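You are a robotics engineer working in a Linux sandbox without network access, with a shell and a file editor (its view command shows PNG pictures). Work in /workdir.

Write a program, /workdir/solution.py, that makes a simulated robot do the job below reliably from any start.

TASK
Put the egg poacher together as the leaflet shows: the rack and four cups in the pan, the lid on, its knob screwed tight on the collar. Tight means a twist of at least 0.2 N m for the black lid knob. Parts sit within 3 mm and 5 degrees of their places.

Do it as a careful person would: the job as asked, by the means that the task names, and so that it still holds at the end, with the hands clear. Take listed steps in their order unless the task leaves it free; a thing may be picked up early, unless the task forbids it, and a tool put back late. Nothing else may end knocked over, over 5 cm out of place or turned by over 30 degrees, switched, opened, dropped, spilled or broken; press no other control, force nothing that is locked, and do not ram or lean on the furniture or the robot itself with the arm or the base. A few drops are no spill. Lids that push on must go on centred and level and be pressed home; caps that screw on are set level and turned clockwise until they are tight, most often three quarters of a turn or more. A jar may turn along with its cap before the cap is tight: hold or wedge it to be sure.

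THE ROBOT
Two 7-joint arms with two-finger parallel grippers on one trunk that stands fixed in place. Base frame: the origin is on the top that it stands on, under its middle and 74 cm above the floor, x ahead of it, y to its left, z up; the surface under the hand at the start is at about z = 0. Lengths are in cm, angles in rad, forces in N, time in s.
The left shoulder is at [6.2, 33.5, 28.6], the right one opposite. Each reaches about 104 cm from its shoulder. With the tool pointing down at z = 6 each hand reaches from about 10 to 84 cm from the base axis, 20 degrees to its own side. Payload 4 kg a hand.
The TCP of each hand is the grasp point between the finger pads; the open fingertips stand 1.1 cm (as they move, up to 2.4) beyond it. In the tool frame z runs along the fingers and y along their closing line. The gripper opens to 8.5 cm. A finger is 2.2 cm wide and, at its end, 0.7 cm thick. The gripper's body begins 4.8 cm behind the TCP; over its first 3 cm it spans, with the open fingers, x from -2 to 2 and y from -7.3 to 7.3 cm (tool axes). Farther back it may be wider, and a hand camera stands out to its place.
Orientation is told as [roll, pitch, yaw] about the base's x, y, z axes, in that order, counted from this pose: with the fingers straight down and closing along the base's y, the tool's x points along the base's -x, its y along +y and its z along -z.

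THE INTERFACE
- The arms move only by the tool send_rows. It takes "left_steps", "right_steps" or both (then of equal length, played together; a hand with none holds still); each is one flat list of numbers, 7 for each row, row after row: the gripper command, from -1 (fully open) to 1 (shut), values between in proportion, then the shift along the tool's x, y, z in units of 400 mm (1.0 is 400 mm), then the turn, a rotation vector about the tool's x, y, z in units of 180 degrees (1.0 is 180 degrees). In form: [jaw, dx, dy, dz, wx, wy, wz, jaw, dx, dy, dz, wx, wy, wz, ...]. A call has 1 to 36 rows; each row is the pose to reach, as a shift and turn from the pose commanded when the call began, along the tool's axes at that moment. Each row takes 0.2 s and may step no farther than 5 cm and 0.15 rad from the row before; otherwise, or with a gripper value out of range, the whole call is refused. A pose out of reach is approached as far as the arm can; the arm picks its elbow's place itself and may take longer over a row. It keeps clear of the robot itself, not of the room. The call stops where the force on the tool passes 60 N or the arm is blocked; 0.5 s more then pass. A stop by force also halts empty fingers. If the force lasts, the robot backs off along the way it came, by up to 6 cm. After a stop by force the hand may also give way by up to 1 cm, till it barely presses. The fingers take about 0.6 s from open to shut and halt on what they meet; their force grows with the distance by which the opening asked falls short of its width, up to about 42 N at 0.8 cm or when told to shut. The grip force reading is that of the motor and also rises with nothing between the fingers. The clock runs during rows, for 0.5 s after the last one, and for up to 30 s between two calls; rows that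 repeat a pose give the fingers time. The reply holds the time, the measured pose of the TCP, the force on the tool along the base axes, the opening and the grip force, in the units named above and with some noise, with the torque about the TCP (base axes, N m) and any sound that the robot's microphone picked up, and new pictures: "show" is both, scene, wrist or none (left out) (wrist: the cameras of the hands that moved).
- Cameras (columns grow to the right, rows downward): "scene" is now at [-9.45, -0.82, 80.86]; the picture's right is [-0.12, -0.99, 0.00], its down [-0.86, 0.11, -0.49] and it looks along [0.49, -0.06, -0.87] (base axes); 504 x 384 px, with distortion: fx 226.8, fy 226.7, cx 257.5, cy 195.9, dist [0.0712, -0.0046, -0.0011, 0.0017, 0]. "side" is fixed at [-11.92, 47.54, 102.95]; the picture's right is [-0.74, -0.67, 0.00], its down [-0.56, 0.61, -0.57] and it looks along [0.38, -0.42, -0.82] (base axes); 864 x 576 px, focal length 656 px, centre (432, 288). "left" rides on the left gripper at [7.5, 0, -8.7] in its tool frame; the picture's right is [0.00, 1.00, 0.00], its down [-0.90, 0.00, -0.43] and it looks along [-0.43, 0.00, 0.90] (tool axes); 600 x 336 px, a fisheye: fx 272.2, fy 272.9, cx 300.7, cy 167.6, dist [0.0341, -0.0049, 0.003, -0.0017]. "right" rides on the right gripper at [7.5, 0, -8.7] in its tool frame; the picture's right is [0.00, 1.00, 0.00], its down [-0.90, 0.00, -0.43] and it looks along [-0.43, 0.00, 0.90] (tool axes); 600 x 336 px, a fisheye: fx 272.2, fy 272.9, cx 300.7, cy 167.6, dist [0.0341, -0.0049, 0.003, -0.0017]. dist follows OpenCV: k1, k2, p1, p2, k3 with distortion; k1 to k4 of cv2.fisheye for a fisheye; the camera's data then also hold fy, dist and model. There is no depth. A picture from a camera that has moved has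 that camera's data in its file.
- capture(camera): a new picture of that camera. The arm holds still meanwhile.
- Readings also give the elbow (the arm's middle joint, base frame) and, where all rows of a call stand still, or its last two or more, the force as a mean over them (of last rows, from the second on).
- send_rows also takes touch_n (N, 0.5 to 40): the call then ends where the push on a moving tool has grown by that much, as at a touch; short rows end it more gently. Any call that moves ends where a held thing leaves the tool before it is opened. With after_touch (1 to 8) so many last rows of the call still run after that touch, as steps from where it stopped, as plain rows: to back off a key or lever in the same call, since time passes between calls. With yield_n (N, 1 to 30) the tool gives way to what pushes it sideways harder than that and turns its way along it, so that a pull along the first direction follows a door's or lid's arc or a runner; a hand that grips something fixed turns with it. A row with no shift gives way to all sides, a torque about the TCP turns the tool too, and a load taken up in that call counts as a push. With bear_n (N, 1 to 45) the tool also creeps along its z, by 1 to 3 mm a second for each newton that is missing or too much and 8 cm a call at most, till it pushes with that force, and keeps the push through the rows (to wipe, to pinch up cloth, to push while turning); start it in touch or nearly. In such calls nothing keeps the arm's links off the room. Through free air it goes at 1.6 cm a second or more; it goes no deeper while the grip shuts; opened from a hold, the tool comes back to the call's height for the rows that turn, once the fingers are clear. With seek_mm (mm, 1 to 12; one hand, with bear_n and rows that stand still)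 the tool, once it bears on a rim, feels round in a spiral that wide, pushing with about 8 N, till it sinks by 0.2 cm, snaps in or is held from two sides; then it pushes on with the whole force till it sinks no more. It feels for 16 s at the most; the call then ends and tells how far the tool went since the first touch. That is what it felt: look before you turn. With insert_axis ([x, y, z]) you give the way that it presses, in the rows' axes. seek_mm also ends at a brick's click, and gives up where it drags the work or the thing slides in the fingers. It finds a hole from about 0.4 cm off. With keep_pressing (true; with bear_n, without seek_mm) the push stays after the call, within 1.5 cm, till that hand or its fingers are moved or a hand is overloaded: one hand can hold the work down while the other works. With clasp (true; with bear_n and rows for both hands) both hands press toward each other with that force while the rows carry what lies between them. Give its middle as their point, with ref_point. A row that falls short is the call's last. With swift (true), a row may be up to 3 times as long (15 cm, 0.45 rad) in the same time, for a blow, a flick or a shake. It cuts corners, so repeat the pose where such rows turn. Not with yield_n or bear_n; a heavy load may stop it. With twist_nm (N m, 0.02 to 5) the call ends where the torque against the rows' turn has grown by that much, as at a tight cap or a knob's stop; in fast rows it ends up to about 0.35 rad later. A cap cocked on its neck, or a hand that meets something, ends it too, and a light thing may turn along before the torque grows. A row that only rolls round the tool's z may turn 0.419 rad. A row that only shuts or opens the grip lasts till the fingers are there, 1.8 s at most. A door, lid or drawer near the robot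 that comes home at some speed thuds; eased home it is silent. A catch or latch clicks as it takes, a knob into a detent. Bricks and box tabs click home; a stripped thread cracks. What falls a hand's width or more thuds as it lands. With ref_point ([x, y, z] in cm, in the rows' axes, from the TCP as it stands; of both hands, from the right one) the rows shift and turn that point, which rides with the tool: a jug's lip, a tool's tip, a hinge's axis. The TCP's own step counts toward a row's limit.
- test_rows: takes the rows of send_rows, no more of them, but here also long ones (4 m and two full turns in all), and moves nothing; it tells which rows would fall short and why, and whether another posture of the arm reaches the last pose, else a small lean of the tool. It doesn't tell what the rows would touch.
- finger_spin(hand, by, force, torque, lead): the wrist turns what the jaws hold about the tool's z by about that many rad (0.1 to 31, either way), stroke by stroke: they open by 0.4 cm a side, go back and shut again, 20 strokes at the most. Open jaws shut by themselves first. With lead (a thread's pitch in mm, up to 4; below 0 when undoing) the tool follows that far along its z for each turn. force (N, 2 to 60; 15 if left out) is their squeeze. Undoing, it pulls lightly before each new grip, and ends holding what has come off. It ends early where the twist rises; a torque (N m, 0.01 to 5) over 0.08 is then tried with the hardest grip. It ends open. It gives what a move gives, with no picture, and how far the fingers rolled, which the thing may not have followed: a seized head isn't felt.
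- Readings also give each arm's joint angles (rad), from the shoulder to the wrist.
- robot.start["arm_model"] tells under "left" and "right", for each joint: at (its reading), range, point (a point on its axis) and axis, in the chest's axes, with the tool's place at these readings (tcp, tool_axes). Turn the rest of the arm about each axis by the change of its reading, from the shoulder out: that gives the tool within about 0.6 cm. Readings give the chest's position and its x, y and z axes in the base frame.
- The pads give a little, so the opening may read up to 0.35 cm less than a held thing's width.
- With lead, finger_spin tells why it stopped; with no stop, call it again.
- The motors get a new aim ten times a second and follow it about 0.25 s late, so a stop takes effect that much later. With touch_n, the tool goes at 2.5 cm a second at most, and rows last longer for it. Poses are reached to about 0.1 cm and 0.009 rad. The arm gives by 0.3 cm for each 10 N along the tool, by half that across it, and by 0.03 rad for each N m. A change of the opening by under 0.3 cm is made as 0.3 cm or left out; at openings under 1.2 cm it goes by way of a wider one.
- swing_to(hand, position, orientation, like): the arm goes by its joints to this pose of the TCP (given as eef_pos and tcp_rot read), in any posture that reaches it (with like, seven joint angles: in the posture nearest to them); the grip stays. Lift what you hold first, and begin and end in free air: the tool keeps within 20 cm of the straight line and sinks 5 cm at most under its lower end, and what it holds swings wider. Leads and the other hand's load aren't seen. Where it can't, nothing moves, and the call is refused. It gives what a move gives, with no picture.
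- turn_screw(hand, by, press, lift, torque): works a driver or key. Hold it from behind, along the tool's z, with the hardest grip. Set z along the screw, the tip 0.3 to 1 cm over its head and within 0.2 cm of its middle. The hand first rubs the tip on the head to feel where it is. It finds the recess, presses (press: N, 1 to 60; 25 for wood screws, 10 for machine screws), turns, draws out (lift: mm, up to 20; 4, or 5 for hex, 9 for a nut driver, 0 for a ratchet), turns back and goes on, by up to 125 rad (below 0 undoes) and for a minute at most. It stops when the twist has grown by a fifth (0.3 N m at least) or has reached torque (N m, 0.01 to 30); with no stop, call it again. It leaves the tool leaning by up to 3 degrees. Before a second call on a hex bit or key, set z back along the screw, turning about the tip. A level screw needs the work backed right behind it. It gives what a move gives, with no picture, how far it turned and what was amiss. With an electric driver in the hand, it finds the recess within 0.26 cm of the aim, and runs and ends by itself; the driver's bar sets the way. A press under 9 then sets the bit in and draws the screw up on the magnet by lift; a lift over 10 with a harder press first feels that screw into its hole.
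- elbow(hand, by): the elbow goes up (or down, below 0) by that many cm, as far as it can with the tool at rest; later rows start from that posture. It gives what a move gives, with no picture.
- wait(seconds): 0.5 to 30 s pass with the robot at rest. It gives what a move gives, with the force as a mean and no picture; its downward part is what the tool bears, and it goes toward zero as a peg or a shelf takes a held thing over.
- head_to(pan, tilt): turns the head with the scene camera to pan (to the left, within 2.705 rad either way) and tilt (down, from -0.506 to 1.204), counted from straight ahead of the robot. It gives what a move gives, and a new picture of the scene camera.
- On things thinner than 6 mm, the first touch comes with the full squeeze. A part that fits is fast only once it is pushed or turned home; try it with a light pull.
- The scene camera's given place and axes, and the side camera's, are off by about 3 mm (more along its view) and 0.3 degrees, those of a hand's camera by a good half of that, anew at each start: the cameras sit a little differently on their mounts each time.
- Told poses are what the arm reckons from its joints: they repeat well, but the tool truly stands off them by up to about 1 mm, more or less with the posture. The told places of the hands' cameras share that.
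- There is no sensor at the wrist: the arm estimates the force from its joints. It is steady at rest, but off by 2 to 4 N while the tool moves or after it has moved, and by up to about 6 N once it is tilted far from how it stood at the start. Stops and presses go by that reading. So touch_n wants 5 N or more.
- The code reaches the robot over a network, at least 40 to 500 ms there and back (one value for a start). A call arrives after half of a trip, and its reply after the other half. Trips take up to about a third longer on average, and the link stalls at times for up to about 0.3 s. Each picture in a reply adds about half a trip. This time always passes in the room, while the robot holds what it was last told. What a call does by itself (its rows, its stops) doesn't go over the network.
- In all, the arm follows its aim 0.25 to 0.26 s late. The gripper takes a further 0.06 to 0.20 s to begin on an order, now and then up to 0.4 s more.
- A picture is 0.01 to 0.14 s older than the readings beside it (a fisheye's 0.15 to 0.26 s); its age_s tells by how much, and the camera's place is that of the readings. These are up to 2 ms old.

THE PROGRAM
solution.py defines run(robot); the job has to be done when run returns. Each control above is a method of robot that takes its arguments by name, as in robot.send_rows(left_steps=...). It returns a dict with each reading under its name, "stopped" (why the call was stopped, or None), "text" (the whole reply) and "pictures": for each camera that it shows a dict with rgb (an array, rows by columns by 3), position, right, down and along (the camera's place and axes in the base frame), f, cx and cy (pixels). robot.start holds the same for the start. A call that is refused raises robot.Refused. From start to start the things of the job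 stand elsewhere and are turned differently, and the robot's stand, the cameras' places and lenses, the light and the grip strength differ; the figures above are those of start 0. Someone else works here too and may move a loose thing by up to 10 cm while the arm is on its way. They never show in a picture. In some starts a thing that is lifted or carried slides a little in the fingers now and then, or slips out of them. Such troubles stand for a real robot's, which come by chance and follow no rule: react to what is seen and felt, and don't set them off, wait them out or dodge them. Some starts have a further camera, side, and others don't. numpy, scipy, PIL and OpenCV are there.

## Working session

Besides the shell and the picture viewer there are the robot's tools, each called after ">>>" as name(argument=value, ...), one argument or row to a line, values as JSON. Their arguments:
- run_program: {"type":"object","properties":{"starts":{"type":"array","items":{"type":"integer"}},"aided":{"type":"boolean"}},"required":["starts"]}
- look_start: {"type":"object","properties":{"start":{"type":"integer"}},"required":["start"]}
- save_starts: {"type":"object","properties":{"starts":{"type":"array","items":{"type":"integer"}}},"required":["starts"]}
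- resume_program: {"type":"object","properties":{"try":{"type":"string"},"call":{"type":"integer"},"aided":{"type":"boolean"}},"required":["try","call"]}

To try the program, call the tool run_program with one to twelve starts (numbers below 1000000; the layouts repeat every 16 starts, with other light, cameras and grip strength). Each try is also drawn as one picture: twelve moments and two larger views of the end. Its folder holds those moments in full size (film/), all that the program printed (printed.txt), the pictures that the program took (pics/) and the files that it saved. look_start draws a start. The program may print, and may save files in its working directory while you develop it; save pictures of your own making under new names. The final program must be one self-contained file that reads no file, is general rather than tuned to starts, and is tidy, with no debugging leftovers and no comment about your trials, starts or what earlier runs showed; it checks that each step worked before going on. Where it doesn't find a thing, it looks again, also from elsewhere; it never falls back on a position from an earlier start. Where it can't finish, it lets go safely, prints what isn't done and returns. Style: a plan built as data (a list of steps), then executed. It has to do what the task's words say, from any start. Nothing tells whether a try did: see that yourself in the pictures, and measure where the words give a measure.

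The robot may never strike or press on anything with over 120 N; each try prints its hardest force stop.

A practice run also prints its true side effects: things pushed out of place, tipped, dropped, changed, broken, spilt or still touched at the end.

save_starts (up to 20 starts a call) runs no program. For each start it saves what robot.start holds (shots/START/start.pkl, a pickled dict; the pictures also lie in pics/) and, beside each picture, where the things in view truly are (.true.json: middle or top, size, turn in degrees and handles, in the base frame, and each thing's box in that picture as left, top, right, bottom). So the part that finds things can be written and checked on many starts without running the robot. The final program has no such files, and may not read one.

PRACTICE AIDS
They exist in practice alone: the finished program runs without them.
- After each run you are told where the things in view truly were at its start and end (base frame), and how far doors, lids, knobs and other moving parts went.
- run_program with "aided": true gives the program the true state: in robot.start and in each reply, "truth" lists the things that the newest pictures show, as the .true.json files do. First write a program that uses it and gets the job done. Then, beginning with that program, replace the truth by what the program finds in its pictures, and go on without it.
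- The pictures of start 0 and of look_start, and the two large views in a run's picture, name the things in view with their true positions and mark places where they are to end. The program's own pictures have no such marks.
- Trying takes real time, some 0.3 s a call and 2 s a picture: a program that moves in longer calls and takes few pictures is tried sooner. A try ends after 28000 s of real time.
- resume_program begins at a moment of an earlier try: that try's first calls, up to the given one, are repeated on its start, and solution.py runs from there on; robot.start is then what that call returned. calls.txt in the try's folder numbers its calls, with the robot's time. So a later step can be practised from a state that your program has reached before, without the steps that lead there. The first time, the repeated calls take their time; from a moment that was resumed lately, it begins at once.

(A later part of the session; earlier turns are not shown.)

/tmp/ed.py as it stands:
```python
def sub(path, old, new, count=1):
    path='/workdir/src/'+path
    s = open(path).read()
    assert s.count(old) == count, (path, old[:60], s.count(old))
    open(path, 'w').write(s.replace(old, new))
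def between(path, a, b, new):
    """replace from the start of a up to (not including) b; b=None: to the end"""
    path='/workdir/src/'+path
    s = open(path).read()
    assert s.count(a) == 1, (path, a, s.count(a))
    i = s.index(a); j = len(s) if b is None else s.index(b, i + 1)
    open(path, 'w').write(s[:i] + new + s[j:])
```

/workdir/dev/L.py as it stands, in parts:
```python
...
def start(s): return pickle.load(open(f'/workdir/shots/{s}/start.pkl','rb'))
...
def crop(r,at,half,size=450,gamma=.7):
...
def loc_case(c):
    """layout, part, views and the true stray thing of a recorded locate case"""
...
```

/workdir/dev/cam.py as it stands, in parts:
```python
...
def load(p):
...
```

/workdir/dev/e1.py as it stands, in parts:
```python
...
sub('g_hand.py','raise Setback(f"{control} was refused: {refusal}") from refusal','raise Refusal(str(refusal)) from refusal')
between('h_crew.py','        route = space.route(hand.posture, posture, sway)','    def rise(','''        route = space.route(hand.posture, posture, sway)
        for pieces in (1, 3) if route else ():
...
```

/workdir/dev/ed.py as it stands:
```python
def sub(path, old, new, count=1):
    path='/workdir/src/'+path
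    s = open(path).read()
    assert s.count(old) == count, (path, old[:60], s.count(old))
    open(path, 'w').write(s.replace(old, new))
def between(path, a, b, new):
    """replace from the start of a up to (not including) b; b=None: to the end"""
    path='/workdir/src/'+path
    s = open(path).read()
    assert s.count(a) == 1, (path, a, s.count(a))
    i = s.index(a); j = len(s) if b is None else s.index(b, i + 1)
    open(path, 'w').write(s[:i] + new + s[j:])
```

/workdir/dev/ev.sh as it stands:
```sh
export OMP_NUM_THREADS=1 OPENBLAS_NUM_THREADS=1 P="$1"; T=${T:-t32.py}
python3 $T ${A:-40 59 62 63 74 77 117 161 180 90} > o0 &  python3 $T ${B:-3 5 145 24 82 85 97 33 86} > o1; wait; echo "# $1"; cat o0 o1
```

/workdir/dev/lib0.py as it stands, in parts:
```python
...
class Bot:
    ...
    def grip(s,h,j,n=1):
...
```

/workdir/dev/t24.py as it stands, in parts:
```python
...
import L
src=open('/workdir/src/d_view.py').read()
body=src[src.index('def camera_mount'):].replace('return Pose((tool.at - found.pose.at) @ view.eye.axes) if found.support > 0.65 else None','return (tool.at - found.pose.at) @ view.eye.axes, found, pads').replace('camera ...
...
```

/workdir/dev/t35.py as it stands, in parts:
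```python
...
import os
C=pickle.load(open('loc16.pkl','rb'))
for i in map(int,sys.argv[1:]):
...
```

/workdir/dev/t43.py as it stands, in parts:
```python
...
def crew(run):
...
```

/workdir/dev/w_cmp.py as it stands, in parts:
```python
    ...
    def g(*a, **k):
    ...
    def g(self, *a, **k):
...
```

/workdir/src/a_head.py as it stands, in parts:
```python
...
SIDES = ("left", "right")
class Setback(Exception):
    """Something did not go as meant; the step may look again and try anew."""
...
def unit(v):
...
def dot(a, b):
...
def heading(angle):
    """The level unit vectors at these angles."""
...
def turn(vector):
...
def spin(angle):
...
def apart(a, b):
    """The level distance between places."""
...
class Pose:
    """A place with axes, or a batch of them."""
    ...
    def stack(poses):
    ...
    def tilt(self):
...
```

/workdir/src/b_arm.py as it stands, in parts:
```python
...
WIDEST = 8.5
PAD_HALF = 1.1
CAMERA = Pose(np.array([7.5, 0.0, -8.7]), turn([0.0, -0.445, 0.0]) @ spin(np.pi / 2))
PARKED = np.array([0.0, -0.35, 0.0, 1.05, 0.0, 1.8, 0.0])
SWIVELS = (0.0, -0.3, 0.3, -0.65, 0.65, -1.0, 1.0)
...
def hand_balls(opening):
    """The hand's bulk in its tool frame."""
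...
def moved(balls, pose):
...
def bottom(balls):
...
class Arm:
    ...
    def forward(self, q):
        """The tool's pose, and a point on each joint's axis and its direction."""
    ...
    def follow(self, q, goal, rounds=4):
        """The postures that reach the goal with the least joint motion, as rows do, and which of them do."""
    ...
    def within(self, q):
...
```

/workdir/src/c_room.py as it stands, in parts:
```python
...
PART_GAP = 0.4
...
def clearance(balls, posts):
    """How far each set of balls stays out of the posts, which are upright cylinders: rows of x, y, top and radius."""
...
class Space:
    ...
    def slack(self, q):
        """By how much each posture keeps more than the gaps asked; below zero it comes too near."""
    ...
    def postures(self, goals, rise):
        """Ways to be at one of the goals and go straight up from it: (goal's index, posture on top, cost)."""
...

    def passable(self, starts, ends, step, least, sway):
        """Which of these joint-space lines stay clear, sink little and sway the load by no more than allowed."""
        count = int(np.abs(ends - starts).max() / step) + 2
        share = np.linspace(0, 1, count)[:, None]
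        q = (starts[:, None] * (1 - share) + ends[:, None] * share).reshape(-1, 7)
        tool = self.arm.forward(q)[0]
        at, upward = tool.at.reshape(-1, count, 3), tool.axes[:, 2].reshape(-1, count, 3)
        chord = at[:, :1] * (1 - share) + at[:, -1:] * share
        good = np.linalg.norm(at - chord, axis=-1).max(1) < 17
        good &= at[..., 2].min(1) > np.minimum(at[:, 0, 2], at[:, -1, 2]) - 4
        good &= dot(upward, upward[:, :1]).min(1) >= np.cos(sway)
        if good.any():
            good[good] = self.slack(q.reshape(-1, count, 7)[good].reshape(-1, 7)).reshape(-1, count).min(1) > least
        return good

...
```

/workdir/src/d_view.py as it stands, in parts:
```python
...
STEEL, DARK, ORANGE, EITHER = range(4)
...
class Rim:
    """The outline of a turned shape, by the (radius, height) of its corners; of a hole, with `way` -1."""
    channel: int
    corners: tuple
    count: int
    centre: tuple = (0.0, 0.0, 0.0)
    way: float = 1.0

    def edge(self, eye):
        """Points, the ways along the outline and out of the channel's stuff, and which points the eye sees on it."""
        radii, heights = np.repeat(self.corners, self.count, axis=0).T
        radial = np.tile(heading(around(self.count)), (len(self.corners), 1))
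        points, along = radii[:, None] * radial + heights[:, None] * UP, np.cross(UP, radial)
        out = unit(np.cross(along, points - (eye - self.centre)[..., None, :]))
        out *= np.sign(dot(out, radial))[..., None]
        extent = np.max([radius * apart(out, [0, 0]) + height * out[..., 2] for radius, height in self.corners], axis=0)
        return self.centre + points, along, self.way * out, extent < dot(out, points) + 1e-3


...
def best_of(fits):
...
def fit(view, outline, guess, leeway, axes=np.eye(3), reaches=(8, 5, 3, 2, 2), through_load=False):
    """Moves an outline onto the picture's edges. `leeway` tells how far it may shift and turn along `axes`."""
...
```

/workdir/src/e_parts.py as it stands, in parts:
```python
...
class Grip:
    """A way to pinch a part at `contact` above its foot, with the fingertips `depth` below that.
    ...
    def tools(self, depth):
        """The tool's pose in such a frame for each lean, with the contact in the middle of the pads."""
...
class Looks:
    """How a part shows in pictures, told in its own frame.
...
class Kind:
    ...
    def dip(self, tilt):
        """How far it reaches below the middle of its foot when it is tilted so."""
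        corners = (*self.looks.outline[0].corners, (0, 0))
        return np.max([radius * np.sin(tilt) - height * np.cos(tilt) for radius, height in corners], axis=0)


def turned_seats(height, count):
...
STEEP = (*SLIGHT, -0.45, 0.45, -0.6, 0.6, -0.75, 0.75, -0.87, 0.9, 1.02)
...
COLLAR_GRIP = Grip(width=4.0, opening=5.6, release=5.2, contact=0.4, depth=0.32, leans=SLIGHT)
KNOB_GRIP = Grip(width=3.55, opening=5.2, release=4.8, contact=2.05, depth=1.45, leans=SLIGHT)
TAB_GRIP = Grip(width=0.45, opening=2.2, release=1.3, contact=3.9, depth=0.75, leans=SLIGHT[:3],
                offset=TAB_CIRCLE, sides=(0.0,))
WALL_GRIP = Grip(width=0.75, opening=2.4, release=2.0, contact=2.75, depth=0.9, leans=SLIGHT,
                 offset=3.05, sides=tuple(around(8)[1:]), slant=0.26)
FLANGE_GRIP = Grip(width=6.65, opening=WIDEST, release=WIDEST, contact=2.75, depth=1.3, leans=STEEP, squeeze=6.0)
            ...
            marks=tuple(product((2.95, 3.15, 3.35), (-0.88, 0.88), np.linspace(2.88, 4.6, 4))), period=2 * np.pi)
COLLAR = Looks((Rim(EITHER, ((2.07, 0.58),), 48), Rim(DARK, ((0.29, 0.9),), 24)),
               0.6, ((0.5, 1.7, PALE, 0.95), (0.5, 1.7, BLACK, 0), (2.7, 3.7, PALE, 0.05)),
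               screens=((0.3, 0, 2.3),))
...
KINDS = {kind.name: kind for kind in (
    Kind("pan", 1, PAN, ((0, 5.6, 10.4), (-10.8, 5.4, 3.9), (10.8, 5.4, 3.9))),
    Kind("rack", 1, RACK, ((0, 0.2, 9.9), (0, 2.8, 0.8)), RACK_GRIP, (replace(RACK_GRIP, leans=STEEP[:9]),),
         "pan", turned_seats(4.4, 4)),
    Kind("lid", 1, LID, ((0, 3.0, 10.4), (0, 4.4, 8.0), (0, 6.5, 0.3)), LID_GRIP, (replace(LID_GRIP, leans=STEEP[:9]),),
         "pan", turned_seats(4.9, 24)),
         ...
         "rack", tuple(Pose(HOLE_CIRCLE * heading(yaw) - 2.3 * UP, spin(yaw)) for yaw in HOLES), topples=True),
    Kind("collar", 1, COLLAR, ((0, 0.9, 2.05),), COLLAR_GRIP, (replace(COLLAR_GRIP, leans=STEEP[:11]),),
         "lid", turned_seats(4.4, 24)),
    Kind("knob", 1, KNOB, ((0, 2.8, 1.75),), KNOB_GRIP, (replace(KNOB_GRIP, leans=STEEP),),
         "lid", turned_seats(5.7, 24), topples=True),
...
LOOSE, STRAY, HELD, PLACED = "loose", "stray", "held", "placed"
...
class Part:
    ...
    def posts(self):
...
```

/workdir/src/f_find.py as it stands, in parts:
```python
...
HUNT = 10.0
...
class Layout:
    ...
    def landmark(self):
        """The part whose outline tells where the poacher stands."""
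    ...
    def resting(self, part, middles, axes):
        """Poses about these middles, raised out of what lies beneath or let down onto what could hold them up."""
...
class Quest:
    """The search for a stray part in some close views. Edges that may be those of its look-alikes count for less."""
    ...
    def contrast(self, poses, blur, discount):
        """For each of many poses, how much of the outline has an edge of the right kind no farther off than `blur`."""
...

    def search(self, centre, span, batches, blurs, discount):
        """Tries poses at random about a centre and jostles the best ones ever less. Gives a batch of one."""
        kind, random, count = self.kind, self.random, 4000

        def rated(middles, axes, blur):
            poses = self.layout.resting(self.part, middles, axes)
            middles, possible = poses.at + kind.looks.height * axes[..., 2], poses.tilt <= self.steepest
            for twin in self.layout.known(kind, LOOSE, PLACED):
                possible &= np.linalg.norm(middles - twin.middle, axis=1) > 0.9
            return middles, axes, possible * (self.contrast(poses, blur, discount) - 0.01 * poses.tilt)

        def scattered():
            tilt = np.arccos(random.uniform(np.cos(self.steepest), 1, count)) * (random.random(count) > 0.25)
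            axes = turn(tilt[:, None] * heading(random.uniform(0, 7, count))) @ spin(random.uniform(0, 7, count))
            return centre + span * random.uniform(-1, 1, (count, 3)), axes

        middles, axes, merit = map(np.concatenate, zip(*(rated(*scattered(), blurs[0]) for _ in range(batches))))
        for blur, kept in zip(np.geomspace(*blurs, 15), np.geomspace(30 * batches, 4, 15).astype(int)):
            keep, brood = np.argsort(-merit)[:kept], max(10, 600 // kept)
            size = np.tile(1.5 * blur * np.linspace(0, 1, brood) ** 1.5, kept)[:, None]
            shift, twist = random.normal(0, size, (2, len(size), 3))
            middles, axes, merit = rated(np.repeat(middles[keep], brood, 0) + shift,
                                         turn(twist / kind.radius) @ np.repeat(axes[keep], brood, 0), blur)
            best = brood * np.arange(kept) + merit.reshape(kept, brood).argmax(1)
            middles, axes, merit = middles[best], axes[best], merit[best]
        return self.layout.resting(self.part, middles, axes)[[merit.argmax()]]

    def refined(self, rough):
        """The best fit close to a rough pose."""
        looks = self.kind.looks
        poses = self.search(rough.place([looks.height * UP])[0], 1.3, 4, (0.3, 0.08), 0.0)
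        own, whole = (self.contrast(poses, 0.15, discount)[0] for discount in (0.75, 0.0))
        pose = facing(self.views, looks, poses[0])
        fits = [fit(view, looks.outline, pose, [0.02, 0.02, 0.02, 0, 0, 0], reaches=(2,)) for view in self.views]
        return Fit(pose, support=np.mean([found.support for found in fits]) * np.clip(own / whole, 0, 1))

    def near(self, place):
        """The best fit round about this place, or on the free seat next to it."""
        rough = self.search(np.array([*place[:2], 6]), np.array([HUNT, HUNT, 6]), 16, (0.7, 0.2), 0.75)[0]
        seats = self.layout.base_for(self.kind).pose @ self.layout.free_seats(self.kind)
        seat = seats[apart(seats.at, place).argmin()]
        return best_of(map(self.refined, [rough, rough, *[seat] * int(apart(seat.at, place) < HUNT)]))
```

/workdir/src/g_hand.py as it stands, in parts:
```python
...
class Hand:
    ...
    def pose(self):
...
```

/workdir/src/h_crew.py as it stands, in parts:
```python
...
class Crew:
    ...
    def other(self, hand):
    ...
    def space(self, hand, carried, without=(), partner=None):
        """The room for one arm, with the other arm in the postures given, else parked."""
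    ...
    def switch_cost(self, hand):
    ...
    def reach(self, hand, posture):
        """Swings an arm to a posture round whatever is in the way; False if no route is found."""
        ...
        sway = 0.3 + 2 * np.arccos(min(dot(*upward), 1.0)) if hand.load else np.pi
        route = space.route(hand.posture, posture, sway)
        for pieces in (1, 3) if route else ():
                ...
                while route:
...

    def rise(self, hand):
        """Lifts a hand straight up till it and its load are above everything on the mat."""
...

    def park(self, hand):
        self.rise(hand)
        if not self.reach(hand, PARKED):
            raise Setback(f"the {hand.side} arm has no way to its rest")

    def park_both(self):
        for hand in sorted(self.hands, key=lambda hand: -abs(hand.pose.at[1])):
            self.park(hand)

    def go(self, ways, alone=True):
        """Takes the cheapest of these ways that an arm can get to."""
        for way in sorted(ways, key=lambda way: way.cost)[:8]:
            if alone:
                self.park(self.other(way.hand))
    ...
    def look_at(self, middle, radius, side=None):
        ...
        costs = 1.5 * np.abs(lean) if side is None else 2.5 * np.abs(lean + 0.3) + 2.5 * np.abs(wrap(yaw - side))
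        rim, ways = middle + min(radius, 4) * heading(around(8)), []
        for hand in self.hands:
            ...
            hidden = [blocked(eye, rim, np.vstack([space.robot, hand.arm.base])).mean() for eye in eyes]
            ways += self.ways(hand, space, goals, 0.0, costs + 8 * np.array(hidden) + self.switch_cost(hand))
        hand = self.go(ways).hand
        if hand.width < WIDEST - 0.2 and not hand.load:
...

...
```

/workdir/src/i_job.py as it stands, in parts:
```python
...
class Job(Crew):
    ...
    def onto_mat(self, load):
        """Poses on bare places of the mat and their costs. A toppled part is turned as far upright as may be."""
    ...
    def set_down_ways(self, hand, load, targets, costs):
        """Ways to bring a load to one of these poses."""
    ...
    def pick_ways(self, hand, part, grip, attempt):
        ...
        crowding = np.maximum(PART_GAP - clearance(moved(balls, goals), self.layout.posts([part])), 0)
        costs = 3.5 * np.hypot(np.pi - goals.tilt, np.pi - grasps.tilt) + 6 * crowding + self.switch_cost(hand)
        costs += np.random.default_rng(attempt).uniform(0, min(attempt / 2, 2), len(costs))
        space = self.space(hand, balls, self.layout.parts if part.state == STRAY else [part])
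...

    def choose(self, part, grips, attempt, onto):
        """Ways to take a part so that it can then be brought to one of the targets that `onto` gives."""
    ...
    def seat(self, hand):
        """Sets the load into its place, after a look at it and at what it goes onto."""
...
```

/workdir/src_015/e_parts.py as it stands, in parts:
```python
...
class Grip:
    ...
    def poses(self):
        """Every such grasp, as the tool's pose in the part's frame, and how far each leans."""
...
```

```bash
cd /workdir/dev && cat > e2.py <<'EOF'
from ed import *
between('c_room.py','    def passable(',None,'''
class Router:
    """Finds a way for the joints between two postures. A load may sway by no more than the angle given."""

    def __init__(self, space, start, goal, sway):
        self.space, self.arm, self.start, self.goal, self.sway = space, space.arm, start, goal, sway
        self.least = min(space.slack(np.array([start, goal])).min(), 0) - 0.05
        self.random = np.random.default_rng(0)

    def passable(self, starts, ends):
        """The indices of those joint-space lines that stay clear, sink little and keep to the sway."""
        lines = np.arange(len(starts))
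        for step in (0.2, 0.04):
            if len(lines):
                share = np.linspace(0, 1, int(np.abs(ends - starts)[lines].max() / step) + 2)[:, None]
                q = (starts[lines, None] * (1 - share) + ends[lines, None] * share).reshape(-1, 7)
                tool = self.arm.forward(q)[0]
                at, upward = tool.at.reshape(len(lines), -1, 3), tool.axes[:, 2].reshape(len(lines), -1, 3)
                good = np.linalg.norm(at - at[:, :1] * (1 - share) - at[:, -1:] * share, axis=-1).max(1) < 17
                good &= at[..., 2].min(1) > np.minimum(at[:, 0, 2], at[:, -1, 2]) - 4
                good &= dot(upward, upward[:, :1]).min(1) >= np.cos(self.sway)
                lines = lines[good & (self.space.slack(q).reshape(len(lines), -1).min(1) > self.least)]
        return lines

    def stops_between(self, tips, spread):
        """Free postures scattered between two sets. Under a load they keep the tool's tilt."""
        a, b = (self.random.choice(postures, 100) for postures in tips)
        q = a + self.random.random((100, 1)) * (b - a)
        noise = self.random.normal(0, spread, q.shape)
        if self.sway < np.pi:
            tool, first = self.arm.forward(q)[0], self.arm.forward(self.start[None])[0][0]
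            axes = spin(tool.yaw - first.yaw + noise[:, 3]) @ first.axes
            q = self.arm.follow(q, Pose(tool.at + 25 * noise[:, :3], axes))[0]
        else:
            q = q + noise
        return q[self.arm.within(q) & (self.space.slack(q) > 0)]

    def shortened(self, path):
        """The stops of a path after its first, without those that can be skipped."""
        if len(path) < 2:
            return []
        farthest = 1 + self.passable(np.array([path[0]] * (len(path) - 1)), np.array(path[1:])).max(initial=0)
        return [path[farthest], *self.shortened(path[farthest:])]

    def route(self):
        """The postures to swing through, or None. Paths grow from both ends till some of them meet."""
        outward, homeward = [[self.start]], [[self.goal]]
        for spread in np.linspace(0.2, 0.65, 13):
            tips = [np.array([path[-1] for path in paths]) for paths in (outward, homeward)]
            a, b = np.divmod(np.argsort(cdist(*tips), axis=None)[:60], len(homeward))
            joined = [outward[a[k]] + homeward[b[k]][::-1] for k in self.passable(tips[0][a], tips[1][b])]
            if joined:
                return self.shortened(min(joined, key=lambda path: np.abs(np.diff(path, axis=0)).sum() + len(path)))
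            stops = self.stops_between(tips, spread)
            for paths, ends in zip((outward, homeward), tips):
                nearest = cdist(stops, ends).argmin(1)
                paths += [paths[nearest[k]] + [stops[k]] for k in self.passable(ends[nearest], stops)]
        return None
''')
sub('h_crew.py','route = space.route(hand.posture, posture, sway)','route = Router(space, hand.posture, posture, sway).route()')
between('h_crew.py','    def park(self','    def go(','''    def park(self, hand):
        """Brings an arm to its rest, after the other one if that is in its way."""
        self.rise(hand)
        if not self.reach(hand, PARKED):
            self.rise(self.other(hand))
            if not (self.reach(self.other(hand), PARKED) and self.reach(hand, PARKED)):
                raise Setback(f"the {hand.side} arm has no way to its rest")

    def park_both(self):
        for hand in sorted(self.hands, key=lambda hand: -abs(hand.pose.at[1])):
            self.park(hand)

''')
sub('h_crew.py','''        rim, ways = middle''','''        costs += 0.5 * np.maximum(-goals.at[:, 0], 0)
        rim, ways = middle''')
# collar's two faces
sub('d_view.py','''    """The outline of a turned shape, by the (radius, height) of its corners; of a hole, with `way` -1."""''',
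'''    """The outline of a turned shape, by the (radius, height) of its corners; of a hole, with `way` -1.

    With `face` 1 it shows only from above, with -1 only from below.
    """''')
sub('d_view.py','''    way: float = 1.0
''','''    way: float = 1.0
    face: float = 0.0
''')
sub('d_view.py','''        return self.centre + points, along, self.way * out, extent < dot(out, points) + 1e-3
''','''        outmost = (extent < dot(out, points) + 1e-3) & (self.face * eye[..., 2:] >= 0)
        return self.centre + points, along, self.way * out, outmost
''')
sub('e_parts.py','''COLLAR = Looks((Rim(EITHER, ((2.07, 0.58),), 48), Rim(DARK, ((0.29, 0.9),), 24)),
''','''COLLAR = Looks((Rim(EITHER, ((2.07, 0.58),), 48, face=1), Rim(DARK, ((0.29, 0.9),), 24, face=1),
                Rim(EITHER, ((2.07, 0),), 48, face=-1), Rim(DARK, ((0.29, 0),), 24, face=-1)),
''')
sub('e_parts.py','corners = (*self.looks.outline[0].corners, (0, 0))','corners = [(0, 0), *(corner for rim in self.looks.outline for corner in rim.corners)]')
sub('e_parts.py','''(replace(COLLAR_GRIP, leans=STEEP[:11]),),
         "lid", turned_seats(4.4, 24)),''','''(replace(COLLAR_GRIP, leans=STEEP),),
         "lid", turned_seats(4.4, 24), topples=True),''')
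sub('e_parts.py','KNOB_GRIP, (replace(KNOB_GRIP, leans=STEEP),),','KNOB_GRIP, (replace(KNOB_GRIP, leans=STEEP), LENGTH_GRIP),')
sub('e_parts.py','TAB_GRIP = Grip(','''LENGTH_GRIP = Grip(width=2.8, opening=4.4, release=4.0, contact=1.4, depth=1.1, leans=STEEP[:9],
                   sides=(0.0,), slant=np.pi / 2)
TAB_GRIP = Grip(''')
sub('e_parts.py','slant=0.26','slant=0.5')
sub('i_job.py','+ 6 * crowding + self.switch_cost(hand)\n        costs += np.random','+ self.switch_cost(hand)\n        costs += 6 * max(attempt, 1) * crowding + np.random')
EOF
python3 e2.py; grep -n "def grasps" -A14 ../src/e_parts.py; grep -n "def pick_ways" -A12 ../src/i_job.py
```

```text
182:    def grasps(self, grip):
183-        """The tool's poses in the part's frame. Grips across it come from above, however it lies."""
184-        frames = grip.frames()
185-        if grip.offset:
186-            return Pose.stack([tool for frame in frames for tool in frame @ grip.tools(grip.depth)])
187-        upward, across = self.pose.axes[2], frames.axes[..., 1]
188-        ahead = unit(np.cross(across, upward))
189-        frames = Pose(frames.at, np.stack([ahead, across, np.cross(ahead, across)], -1))
190-        room = grip.contact * upward[2] + self.kind.dip(self.pose.tilt) - grip.width / 2 * np.abs(across @ upward)
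191-        depths = np.minimum(room - 0.08, grip.depth)
192-        return Pose.stack([tool for frame, depth in zip(frames, depths) if depth > 0.7 * depths.max()
193-                           for tool in frame @ grip.tools(depth)])
47:    def pick_ways(self, hand, part, grip, attempt):
48-        """Ways to take a part with this grip. A stray part is taken where the fingers have the most room."""
49-        grasps = part.grasps(grip)
50-        goals, balls = part.pose @ grasps, hand_balls(grip.opening)
51-        crowding = np.maximum(PART_GAP - clearance(moved(balls, goals), self.layout.posts([part])), 0)
52-        costs = 3.5 * np.hypot(np.pi - goals.tilt, np.pi - grasps.tilt) + self.switch_cost(hand)
53-        costs += 6 * max(attempt, 1) * crowding + np.random.default_rng(attempt).uniform(0, min(attempt / 2, 2), len(costs))
54-        space = self.space(hand, balls, self.layout.parts if part.state == STRAY else [part])
55-        ways = self.ways(hand, space, goals, self.layout.clear_height(part.pose.at) - part.pose.at[2], costs)
56-        return [replace(way, load=Load(part, grip, grasps[way.index])) for way in ways]
57-
58-    def choose(self, part, grips, attempt, onto):
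59-        """Ways to take a part so that it can then be brought to one of the targets that `onto` gives."""
```

```bash
cd /workdir/dev && cat > e3.py <<'EOF'
from ed import *
between('e_parts.py','    def grasps(',None,'''    def grasps(self, grip):
        """A list of the tool's poses in the part's frame. Grips across it come from above, however it lies."""
        frames = grip.frames()
        if grip.offset:
            return [tool for frame in frames for tool in frame @ grip.tools(grip.depth)]
        upward, across = self.pose.axes[2], frames.axes[..., 1]
        ahead = unit(np.cross(across, upward))
        frames = Pose(frames.at, np.stack([ahead, across, np.cross(ahead, across)], -1))
        lower_finger = (grip.opening / 2 + PAD_THICKNESS) * np.abs(across @ upward)
        depths = np.minimum(grip.contact * upward[2] + self.kind.dip(self.pose.tilt) - lower_finger - 0.08, grip.depth)
        return [tool for frame, depth in zip(frames, depths) if depth > max(0.7 * depths.max(), 0.15)
                for tool in frame @ grip.tools(depth)]
''')
sub('b_arm.py','PAD_HALF = 1.1\n','PAD_HALF = 1.1\nPAD_THICKNESS = 0.7\n')
between('i_job.py','        grasps = part.grasps(grip)','        space = self.space(hand, balls, self.layout.parts','''        grasps = part.grasps(grip)
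        if not grasps:
            return []
        grasps, balls = Pose.stack(grasps), hand_balls(grip.opening)
        goals = part.pose @ grasps
        crowding = np.maximum(PART_GAP - clearance(moved(balls, goals), self.layout.posts([part])), 0)
        costs = 3.5 * np.hypot(np.pi - goals.tilt, np.pi - grasps.tilt) + 6 * max(attempt, 1) * crowding
        costs += self.switch_cost(hand) + np.random.default_rng(attempt).uniform(0, min(attempt / 2, 2), len(costs))
''')
EOF
python3 e3.py; cat mkloc.py; cat > t45.py <<'EOF'
# what is chosen for toppled knobs / collars near the pan
from t43 import *
J=crew('017_start75'); pan=J.layout.parts[0]; pan.pose=Pose(np.array([30.3,-15.6,0]),spin(-np.pi/2)); J.layout.parts[1].pose=Pose(np.array([30.3,-15.6,4.9]))
for h in SIDES: J.rig.state[h+'_joint angles']=PARKED
def show(kind,mid,tilt,az,attempt):
    p=Part(KINDS[kind],Pose(np.zeros(3)),STRAY); J.layout.parts[2:]=[p]
    p.pose=J.layout.resting(p,np.array([[*mid,0.]]),turn(tilt*heading(az+np.pi/2))[None])[0]
    t0=time.time(); W=sorted(J.choose(p,p.kind.rough_grips,attempt,J.onto_mat),key=lambda w:w.cost)
    if not W: print(kind,mid,tilt,az,'NONE'); return
    w=W[0]; g=p.pose@w.load.grasp; T,c=J.onto_mat(w.load); l=J.set_down_ways(w.hand,w.load,T,c)[0]; b=moved(hand_balls(w.load.grip.opening),g)
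    print(kind,mid,'tilt %.2f az %.1f att %d:'%(tilt,az,attempt),w.hand.side,'grip',w.load.grip.width,'cost %.1f lean %.2f clear %.2f low %.2f -> tilt %.2f lean %.2f'%(w.cost,np.pi-g.tilt,clearance(b,J.layout.posts([p])),bottom(b),T[l.index].tilt,np.pi-(T[l.index]@w.load.grasp).tilt),'%.0fs'%(time.time()-t0))
for att in (1,2):
    for az in np.arange(8)*np.pi/4: show('knob',(43,-17.3),1.17,az,att)
show('knob',(43,-17.3),1.67,1.5,2); show('knob',(43,-17.3),0.01,1.5,2); show('knob',(43,-17.3),3.14,1.5,2)
for mid in ((43.5,-17.3),(21,8),(45,-40),(20,-45)): show('collar',mid,3.13,1,1)
show('collar',(21,8),1.57,1,1)
EOF
python3 t45.py
```

```text
"""collects the locate cases of runs into one pickle"""
from L import *
out=[]
for run in sys.argv[2:]:
    D=dataset(run)
    for i,r in enumerate(D):
        for t in r['tags']:
            if t[0]=='locate':
                R=D[i-2:i+1]; T={}
                for x in R:
                    for k,tt in x['true']: T[(k,tuple(np.round(tt['centre'],0)))]=(k,tt)
                out.append(dict(run=run,n=r['n'],kind=t[1],place=t[2],parts=t[3],true=list(T.values()),
                    views=[({**x['pic'],'rgb':cv2.imencode('.png',x['pic']['rgb'])[1]},x['view'].balls,x['view'].eye.at) for x in R]))
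pickle.dump(out,open(sys.argv[1],'wb')); print(len(out))
knob (43, -17.3) tilt 1.17 az 0.0 att 1: left grip 3.55 cost 7.7 lean 0.15 clear 0.83 low 0.62 -> tilt 0.15 lean 0.87 7s
knob (43, -17.3) tilt 1.17 az 0.8 att 1: left grip 3.55 cost 14.9 lean 0.45 clear -1.06 low 0.70 -> tilt 0.00 lean 0.72 5s
knob (43, -17.3) tilt 1.17 az 1.6 att 1: right grip 2.8 cost 20.3 lean 0.40 clear 0.39 low 0.29 -> tilt 1.57 lean 0.40 6s
knob (43, -17.3) tilt 1.17 az 2.4 att 1: right grip 3.55 cost 15.2 lean 0.15 clear -0.62 low 0.62 -> tilt 0.30 lean 1.02 4s
knob (43, -17.3) tilt 1.17 az 3.1 att 1: left grip 3.55 cost 8.0 lean 0.00 clear 0.26 low 0.54 -> tilt 0.15 lean 1.02 3s
knob (43, -17.3) tilt 1.17 az 3.9 att 1: left grip 3.55 cost 20.0 lean 0.30 clear -1.06 low 0.67 -> tilt 0.45 lean 1.02 5s
knob (43, -17.3) tilt 1.17 az 4.7 att 1: right grip 2.8 cost 20.1 lean 0.40 clear 0.29 low 0.29 -> tilt 1.57 lean 0.40 6s
knob (43, -17.3) tilt 1.17 az 5.5 att 1: right grip 3.55 cost 11.5 lean 0.30 clear -0.59 low 0.67 -> tilt 0.00 lean 0.87 6s
knob (43, -17.3) tilt 1.17 az 0.0 att 2: left grip 3.55 cost 8.6 lean 0.15 clear 0.83 low 0.62 -> tilt 0.15 lean 0.87 5s
knob (43, -17.3) tilt 1.17 az 0.8 att 2: left grip 3.55 cost 23.7 lean 0.45 clear -1.06 low 0.70 -> tilt 0.00 lean 0.72 6s
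knob (43, -17.3) tilt 1.17 az 1.6 att 2: right grip 2.8 cost 20.4 lean 0.40 clear 0.39 low 0.29 -> tilt 1.57 lean 0.40 5s
knob (43, -17.3) tilt 1.17 az 2.4 att 2: right grip 3.55 cost 19.0 lean 0.30 clear -0.18 low 0.67 -> tilt 0.45 lean 1.02 7s
knob (43, -17.3) tilt 1.17 az 3.1 att 2: left grip 3.55 cost 9.1 lean 0.00 clear 0.26 low 0.54 -> tilt 0.15 lean 1.02 4s
knob (43, -17.3) tilt 1.17 az 3.9 att 2: right grip 2.8 cost 22.7 lean 0.40 clear 0.29 low 0.29 -> tilt 1.57 lean 0.40 5s
knob (43, -17.3) tilt 1.17 az 4.7 att 2: right grip 2.8 cost 20.9 lean 0.43 clear 1.26 low 0.36 -> tilt 1.57 lean 0.40 7s
knob (43, -17.3) tilt 1.17 az 5.5 att 2: right grip 3.55 cost 17.8 lean 0.30 clear -0.59 low 0.67 -> tilt 0.00 lean 0.87 5s
knob (43, -17.3) tilt 1.67 az 1.5 att 2: right grip 2.8 cost 21.1 lean 0.10 clear 0.27 low 0.56 -> tilt 1.57 lean 0.40 5s
knob (43, -17.3) tilt 0.01 az 1.5 att 2: left grip 3.55 cost 3.2 lean 0.15 clear 1.05 low 0.82 -> tilt 0.00 lean 0.15 1s
knob (43, -17.3) tilt 3.14 az 1.5 att 2: right grip 3.55 cost 30.3 lean 0.15 clear 0.76 low 0.32 -> tilt 2.12 lean 0.87 3s
collar (43.5, -17.3) tilt 3.13 az 1.0 att 1: right grip 4.0 cost 30.6 lean 0.15 clear 0.35 low 0.41 -> tilt 2.12 lean 0.87 3s
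collar (21, 8) tilt 3.13 az 1.0 att 1: right grip 4.0 cost 20.2 lean 1.02 clear 0.85 low 0.38 -> tilt 1.25 lean 0.87 3s
collar (45, -40) tilt 3.13 az 1.0 att 1: left grip 4.0 cost 20.5 lean 1.02 clear 2.83 low 0.38 -> tilt 1.25 lean 0.87 3s
collar (20, -45) tilt 3.13 az 1.0 att 1: left grip 4.0 cost 19.9 lean 1.02 clear 1.54 low 0.41 -> tilt 1.24 lean 0.87 3s
collar (21, 8) tilt 1.57 az 1.0 att 1: left grip 4.0 cost 6.0 lean 0.91 clear 7.45 low 1.06 -> tilt 0.00 lean 0.70 3s
```

```bash
cd /workdir/dev && python3 mkloc.py loc17.pkl 017_start73 017_start74 017_start75 017_start76 017_start79 && python3 - <<'EOF'
import pickle
for f in ('loc16.pkl','loc17.pkl'):
    C=pickle.load(open(f,'rb')); print(f,[(i,c['run'][-2:]) for i,c in enumerate(C) if c['kind']=='collar'])
EOF
sed -i "s/open('loc16.pkl'/open(os.environ.get('F','loc16.pkl')/" t35.py
```

```text
26
loc16.pkl [(85, '20'), (97, '21'), (145, '25'), (146, '25'), (147, '25'), (148, '25'), (149, '25'), (150, '25'), (151, '25'), (192, '28'), (193, '28')]
loc17.pkl [(3, '73'), (17, '76'), (18, '76'), (19, '76'), (20, '76'), (21, '76'), (22, '76')]
```

```bash
cd /workdir/dev && F=loc17.pkl T=t35.py A="3 17 18 22" B="19 20 21" sh ev.sh 1;  F=loc17.pkl T=t35.py A="3 17 18 22" B="19 20 21" sh ev.sh 2; T=t35.py A="85 97 145 146 147" B="148 149 150 192 193" sh ev.sh 1
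```

```text
# 1
3 collar OK   sup 1.00 d 0.09 tilt 0/0 yaw 158/-10.0 8s
17 collar none sup 0.52 d 12.83 tilt 82/180 yaw -5/96.0 8s
18 collar BAD  sup 0.88 d 0.14 tilt 5/180 yaw 36/96.0 8s
22 collar OK   sup 0.98 d 0.06 tilt 0/0 yaw 148/24.0 8s
19 collar BAD  sup 0.94 d 0.11 tilt 4/180 yaw -152/96.0 8s
20 collar BAD  sup 0.69 d 0.30 tilt 15/180 yaw -136/93.0 10s
21 collar none sup 0.39 d 42.34 tilt 53/180 yaw 92/93.0 8s
# 2
3 collar OK   sup 1.00 d 0.08 tilt 0/0 yaw 131/-10.0 8s
17 collar none sup 0.55 d 9.88 tilt 42/180 yaw -105/96.0 8s
18 collar BAD  sup 0.90 d 0.15 tilt 5/180 yaw 95/96.0 8s
22 collar OK   sup 0.98 d 0.06 tilt 0/0 yaw 8/24.0 8s
19 collar BAD  sup 0.96 d 0.11 tilt 4/180 yaw 5/96.0 8s
20 collar BAD  sup 0.69 d 0.32 tilt 18/180 yaw -160/93.0 9s
21 collar none sup 0.41 d 42.27 tilt 52/180 yaw 113/93.0 8s
# 1
85 collar OK   sup 0.88 d 0.09 tilt 4/5 yaw 48/83.0 10s
97 collar OK   sup 0.88 d 0.09 tilt 4/5 yaw 41/-51.0 11s
145 collar OK   sup 0.63 d 0.14 tilt 1/0 yaw -96/-33.0 11s
146 collar none sup 0.11 d 7.82 tilt 91/0 yaw -139/-33.0 9s
147 collar none sup 0.65 d 37.65 tilt 41/0 yaw 111/-33.0 9s
148 collar none sup 0.55 d 56.76 tilt 90/0 yaw 2/-33.0 8s
149 collar OK   sup 0.86 d 0.18 tilt 1/0 yaw -139/-33.0 11s
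150 collar none sup 0.51 d 9.73 tilt 42/0 yaw 105/-33.0 9s
192 collar none sup 0.56 d 24.35 tilt 88/0 yaw -165/7.0 11s
193 collar OK   sup 1.00 d 0.11 tilt 0/0 yaw 48/7.0 9s
```

```bash
cd /workdir/dev && cat > t46.py <<'EOF'
from L import *
from scipy.optimize import minimize
for f,I in (('loc17.pkl',(3,18,19,22)),('loc16.pkl',(149,193))):
  C=pickle.load(open(f,'rb'))
  for i in I:
    lay,part,views,t=loc_case(C[i]); Q=Quest(lay,part,views,0); row=[]
    for tilt in (0,np.pi):
        rng=np.random.default_rng(0); mid=np.array(t['centre'])+rng.uniform(-.3,.3,(3000,3))
        P=lay.resting(part,mid,np.tile(turn([tilt,0,0]),(3000,1,1))); out=[]
        for blur in (.3,.15,.08):
            c=Q.contrast(P,blur,0); out.append(c.max())
        p=P[c.argmax()]
        sup=[fit(v,part.kind.looks.outline,p,[.02,.02,.02,0,0,0],reaches=(2,)).support for v in views]
        print(i,t['tilt'],'hyp %.1f'%tilt,np.array(out),p.at,np.array(sup),[round(np.degrees(np.arccos(unit(v.eye.at-p.at)[2]))) for v in views])
EOF
python3 t46.py
```

```text
3 0 hyp 0.0 [0.74 0.68 0.57] [ 23.85 -37.24   0.  ] [1. 1. 1.] [2, 31, 33]
3 0 hyp 3.1 [0.73 0.65 0.52] [ 23.86 -37.22   0.9 ] [1.   0.75 0.86] [2, 31, 34]
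18 180 hyp 0.0 [0.73 0.64 0.51] [21.25  8.33  0.  ] [0.81 0.62 0.93] [31, 32, 16]
18 180 hyp 3.1 [0.75 0.69 0.57] [21.23  8.32  0.9 ] [1.   0.83 1.  ] [32, 33, 17]
19 180 hyp 0.0 [0.76 0.68 0.55] [21.26  8.3   0.  ] [0.79 0.88 0.93] [31, 32, 32]
19 180 hyp 3.1 [0.77 0.71 0.6 ] [21.24  8.29  0.9 ] [1. 1. 1.] [32, 33, 33]
22 0 hyp 0.0 [0.75 0.69 0.58] [39.02 -7.72  0.  ] [1.   1.   0.93] [22, 28, 41]
22 0 hyp 3.1 [0.74 0.66 0.53] [39.03 -7.75  0.9 ] [0.96 0.89 0.76] [23, 29, 42]
149 0 hyp 0.0 [0.58 0.54 0.45] [38.43 -7.59  9.19] [0.9  0.74 0.88] [43, 43, 43]
149 0 hyp 3.1 [0.55 0.47 0.36] [38.46 -7.68 10.11] [0.82 0.47 0.56] [44, 45, 44]
193 0 hyp 0.0 [0.71 0.64 0.51] [17.81 -5.38  0.  ] [1. 1. 1.] [32, 32, 32]
193 0 hyp 3.1 [0.68 0.55 0.42] [17.79 -5.38  0.9 ] [0.64 0.56 0.62] [33, 33, 32]
```

```bash
cd /workdir/dev && T=t35.py sh ev.sh 1 > before.txt; cat > e4.py <<'EOF'
from ed import *
sub('f_find.py','''    def search(self, centre, span, batches, blurs, discount):
        """Tries poses at random about a centre and jostles the best ones ever less. Gives a batch of one."""
''','''    def search(self, centre, span, overturned, batches, blurs, discount):
        """Tries poses at random about a centre and jostles the best ones ever less. Gives a batch of one.

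        Of a part that can topple, the share `overturned` of the tries lie more upside down than upright.
        """
''')
sub('f_find.py','- 0.01 * poses.tilt)','- 0.01 * np.sin(poses.tilt))')
sub('f_find.py','''            tilt = np.arccos(random.uniform(np.cos(self.steepest), 1, count)) * (random.random(count) > 0.25)
''','''            tilt = np.arccos(random.uniform(max(np.cos(self.steepest), 0), 1, count)) * (random.random(count) > 0.25)
            tilt = np.where(random.random(count) < overturned * kind.topples, np.pi - tilt, tilt)
''')
sub('f_find.py','def refined(self, rough):','def refined(self, rough, overturned):')
sub('f_find.py','[0], 1.3, 4, (0.3, 0.08), 0.0)','[0], 1.3, overturned, 4, (0.3, 0.08), 0.0)')
sub('f_find.py','np.array([HUNT, HUNT, 6]), 16,','np.array([HUNT, HUNT, 6]), 0.35, 16,')
sub('f_find.py','''        return best_of(map(self.refined, [rough, rough, *[seat] * int(apart(seat.at, place) < HUNT)]))''',
'''        fits = [self.refined(rough, overturned) for overturned in (0.0, 0.35, 1.0)]
        if apart(seat.at, place) < HUNT:
            fits.append(self.refined(seat, 0.2))
        return best_of(fits)''')
EOF
python3 e4.py; T=t35.py sh ev.sh 1 > after.txt; paste <(cut -c1-52 before.txt) <(cut -c1-70 after.txt) | column -t -s$'\t'; for k in 1 2; do F=loc17.pkl T=t35.py A="3 18 22" B="19 20" sh ev.sh $k; done; T=t35.py A="85 97 145" B="149 193" sh ev.sh 2
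```

```text
# 1
3 collar OK   sup 1.00 d 0.09 tilt 0/0 yaw 169/-10.0 15s
18 collar OK   sup 0.97 d 0.09 tilt 178/180 yaw -22/96.0 13s
22 collar OK   sup 0.98 d 0.06 tilt 0/0 yaw -112/24.0 13s
19 collar OK   sup 1.00 d 0.08 tilt 179/180 yaw 62/96.0 16s
20 collar OK   sup 0.80 d 0.16 tilt 179/180 yaw -121/93.0 16s
# 2
3 collar OK   sup 1.00 d 0.08 tilt 0/0 yaw -44/-10.0 19s
18 collar OK   sup 0.97 d 0.08 tilt 177/180 yaw -22/96.0 17s
22 collar OK   sup 0.99 d 0.06 tilt 0/0 yaw 6/24.0 15s
19 collar OK   sup 1.00 d 0.06 tilt 179/180 yaw -96/96.0 14s
20 collar OK   sup 0.80 d 0.17 tilt 180/180 yaw -20/93.0 19s
# 2
85 collar OK   sup 0.88 d 0.11 tilt 4/5 yaw -172/83.0 18s
97 collar OK   sup 0.88 d 0.09 tilt 4/5 yaw 41/-51.0 17s
145 collar BAD  sup 0.68 d 0.30 tilt 179/0 yaw -179/-33.0 14s
149 collar OK   sup 0.87 d 0.18 tilt 0/0 yaw -1/-33.0 21s
193 collar OK   sup 1.00 d 0.11 tilt 0/0 yaw -71/7.0 16sbash: column: command not found
```

```bash
cd /workdir/dev && paste <(cut -c1-46 before.txt) <(cut -c1-70 after.txt); cat > t47.py <<'EOF'
from L import *
C=pickle.load(open('loc16.pkl','rb')); ims=[]
lay,part,views,t=loc_case(C[145]); print(t,C[145]['place'],lay.landmark().pose.at)
for v in views: ims.append(crop({'view':v},np.array(t['centre']),3.5,size=330,gamma=.8)[0])
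cv2.imwrite('../m0.png',np.hstack(ims))
EOF
python3 t47.py
```

```text
# 1	# 1
40 cup OK   sup 0.52 d 0.16 tilt 36/35 yaw 27/	40 cup BAD  sup 0.55 d 0.91 tilt 145/35 yaw 49/28.0 17s
59 cup OK   sup 0.61 d 0.13 tilt 63/62 yaw -14	59 cup OK   sup 0.57 d 0.09 tilt 61/62 yaw -32/-13.0 14s
62 cup BAD  sup 0.42 d 1.05 tilt 41/30 yaw -16	62 cup BAD  sup 0.41 d 1.02 tilt 41/30 yaw -38/-104.0 16s
63 cup BAD  sup 0.39 d 0.56 tilt 22/34 yaw -70	63 cup BAD  sup 0.55 d 1.02 tilt 148/34 yaw 161/-104.0 17s
74 cup BAD  sup 0.43 d 0.86 tilt 37/35 yaw 163	74 cup BAD  sup 0.45 d 0.85 tilt 37/35 yaw 163/-103.0 17s
77 cup OK   sup 0.54 d 0.14 tilt 30/30 yaw -13	77 cup OK   sup 0.54 d 0.13 tilt 30/30 yaw -137/-137.0 22s
117 cup OK   sup 0.57 d 0.16 tilt 36/36 yaw 18	117 cup OK   sup 0.57 d 0.19 tilt 37/36 yaw 18/22.0 18s
161 cup OK   sup 0.78 d 0.16 tilt 51/50 yaw -4	161 cup OK   sup 0.78 d 0.16 tilt 51/50 yaw -42/-40.0 18s
180 cup OK   sup 0.82 d 0.23 tilt 41/39 yaw -4	180 cup OK   sup 0.80 d 0.18 tilt 40/39 yaw -39/-39.0 22s
90 cup OK   sup 0.63 d 0.14 tilt 47/45 yaw 38/	90 cup BAD  sup 0.55 d 0.87 tilt 135/45 yaw 168/75.0 24s
3 lid OK   sup 0.54 d 0.12 tilt 25/24 yaw 29/-	3 lid OK   sup 0.54 d 0.24 tilt 25/24 yaw -173/-61.0 10s
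5 lid none sup 0.26 d 4.58 tilt 9/23 yaw -127/	5 lid none sup 0.40 d 0.94 tilt 23/23 yaw 18/-58.0 10s
145 collar OK   sup 0.63 d 0.14 tilt 1/0 yaw -	145 collar BAD  sup 0.67 d 0.31 tilt 179/0 yaw 63/-33.0 12s
24 rack OK   sup 0.82 d 0.10 tilt 0/0 yaw 89/-	24 rack OK   sup 0.86 d 0.08 tilt 0/0 yaw -179/-90.0 17s
82 rack OK   sup 0.88 d 0.03 tilt 1/0 yaw 136/	82 rack OK   sup 0.89 d 0.03 tilt 0/0 yaw 136/-135.0 19s
85 collar OK   sup 0.88 d 0.09 tilt 4/5 yaw 48	85 collar OK   sup 0.88 d 0.10 tilt 5/5 yaw -32/83.0 14s
97 collar OK   sup 0.88 d 0.09 tilt 4/5 yaw 41	97 collar OK   sup 0.88 d 0.09 tilt 4/5 yaw 121/-51.0 14s
33 knob OK   sup 0.98 d 0.14 tilt 7/5 yaw 11/7	33 knob OK   sup 0.99 d 0.15 tilt 5/5 yaw -70/76.0 17s
86 knob OK   sup 0.95 d 0.03 tilt 3/5 yaw 28/1	86 knob OK   sup 0.95 d 0.03 tilt 4/5 yaw -32/131.0 17s
{'name': 'steel lid collar', 'centre': [38.4, -7.7, 9.8], 'size': [4.2, 4.0, 0.9], 'yaw': -33.0, 'tilt': 0, 'foot_top_z': [9.3, 10.2]} [38.47 -7.62  9.3 ] [38.56 -7.56  4.9 ]
```

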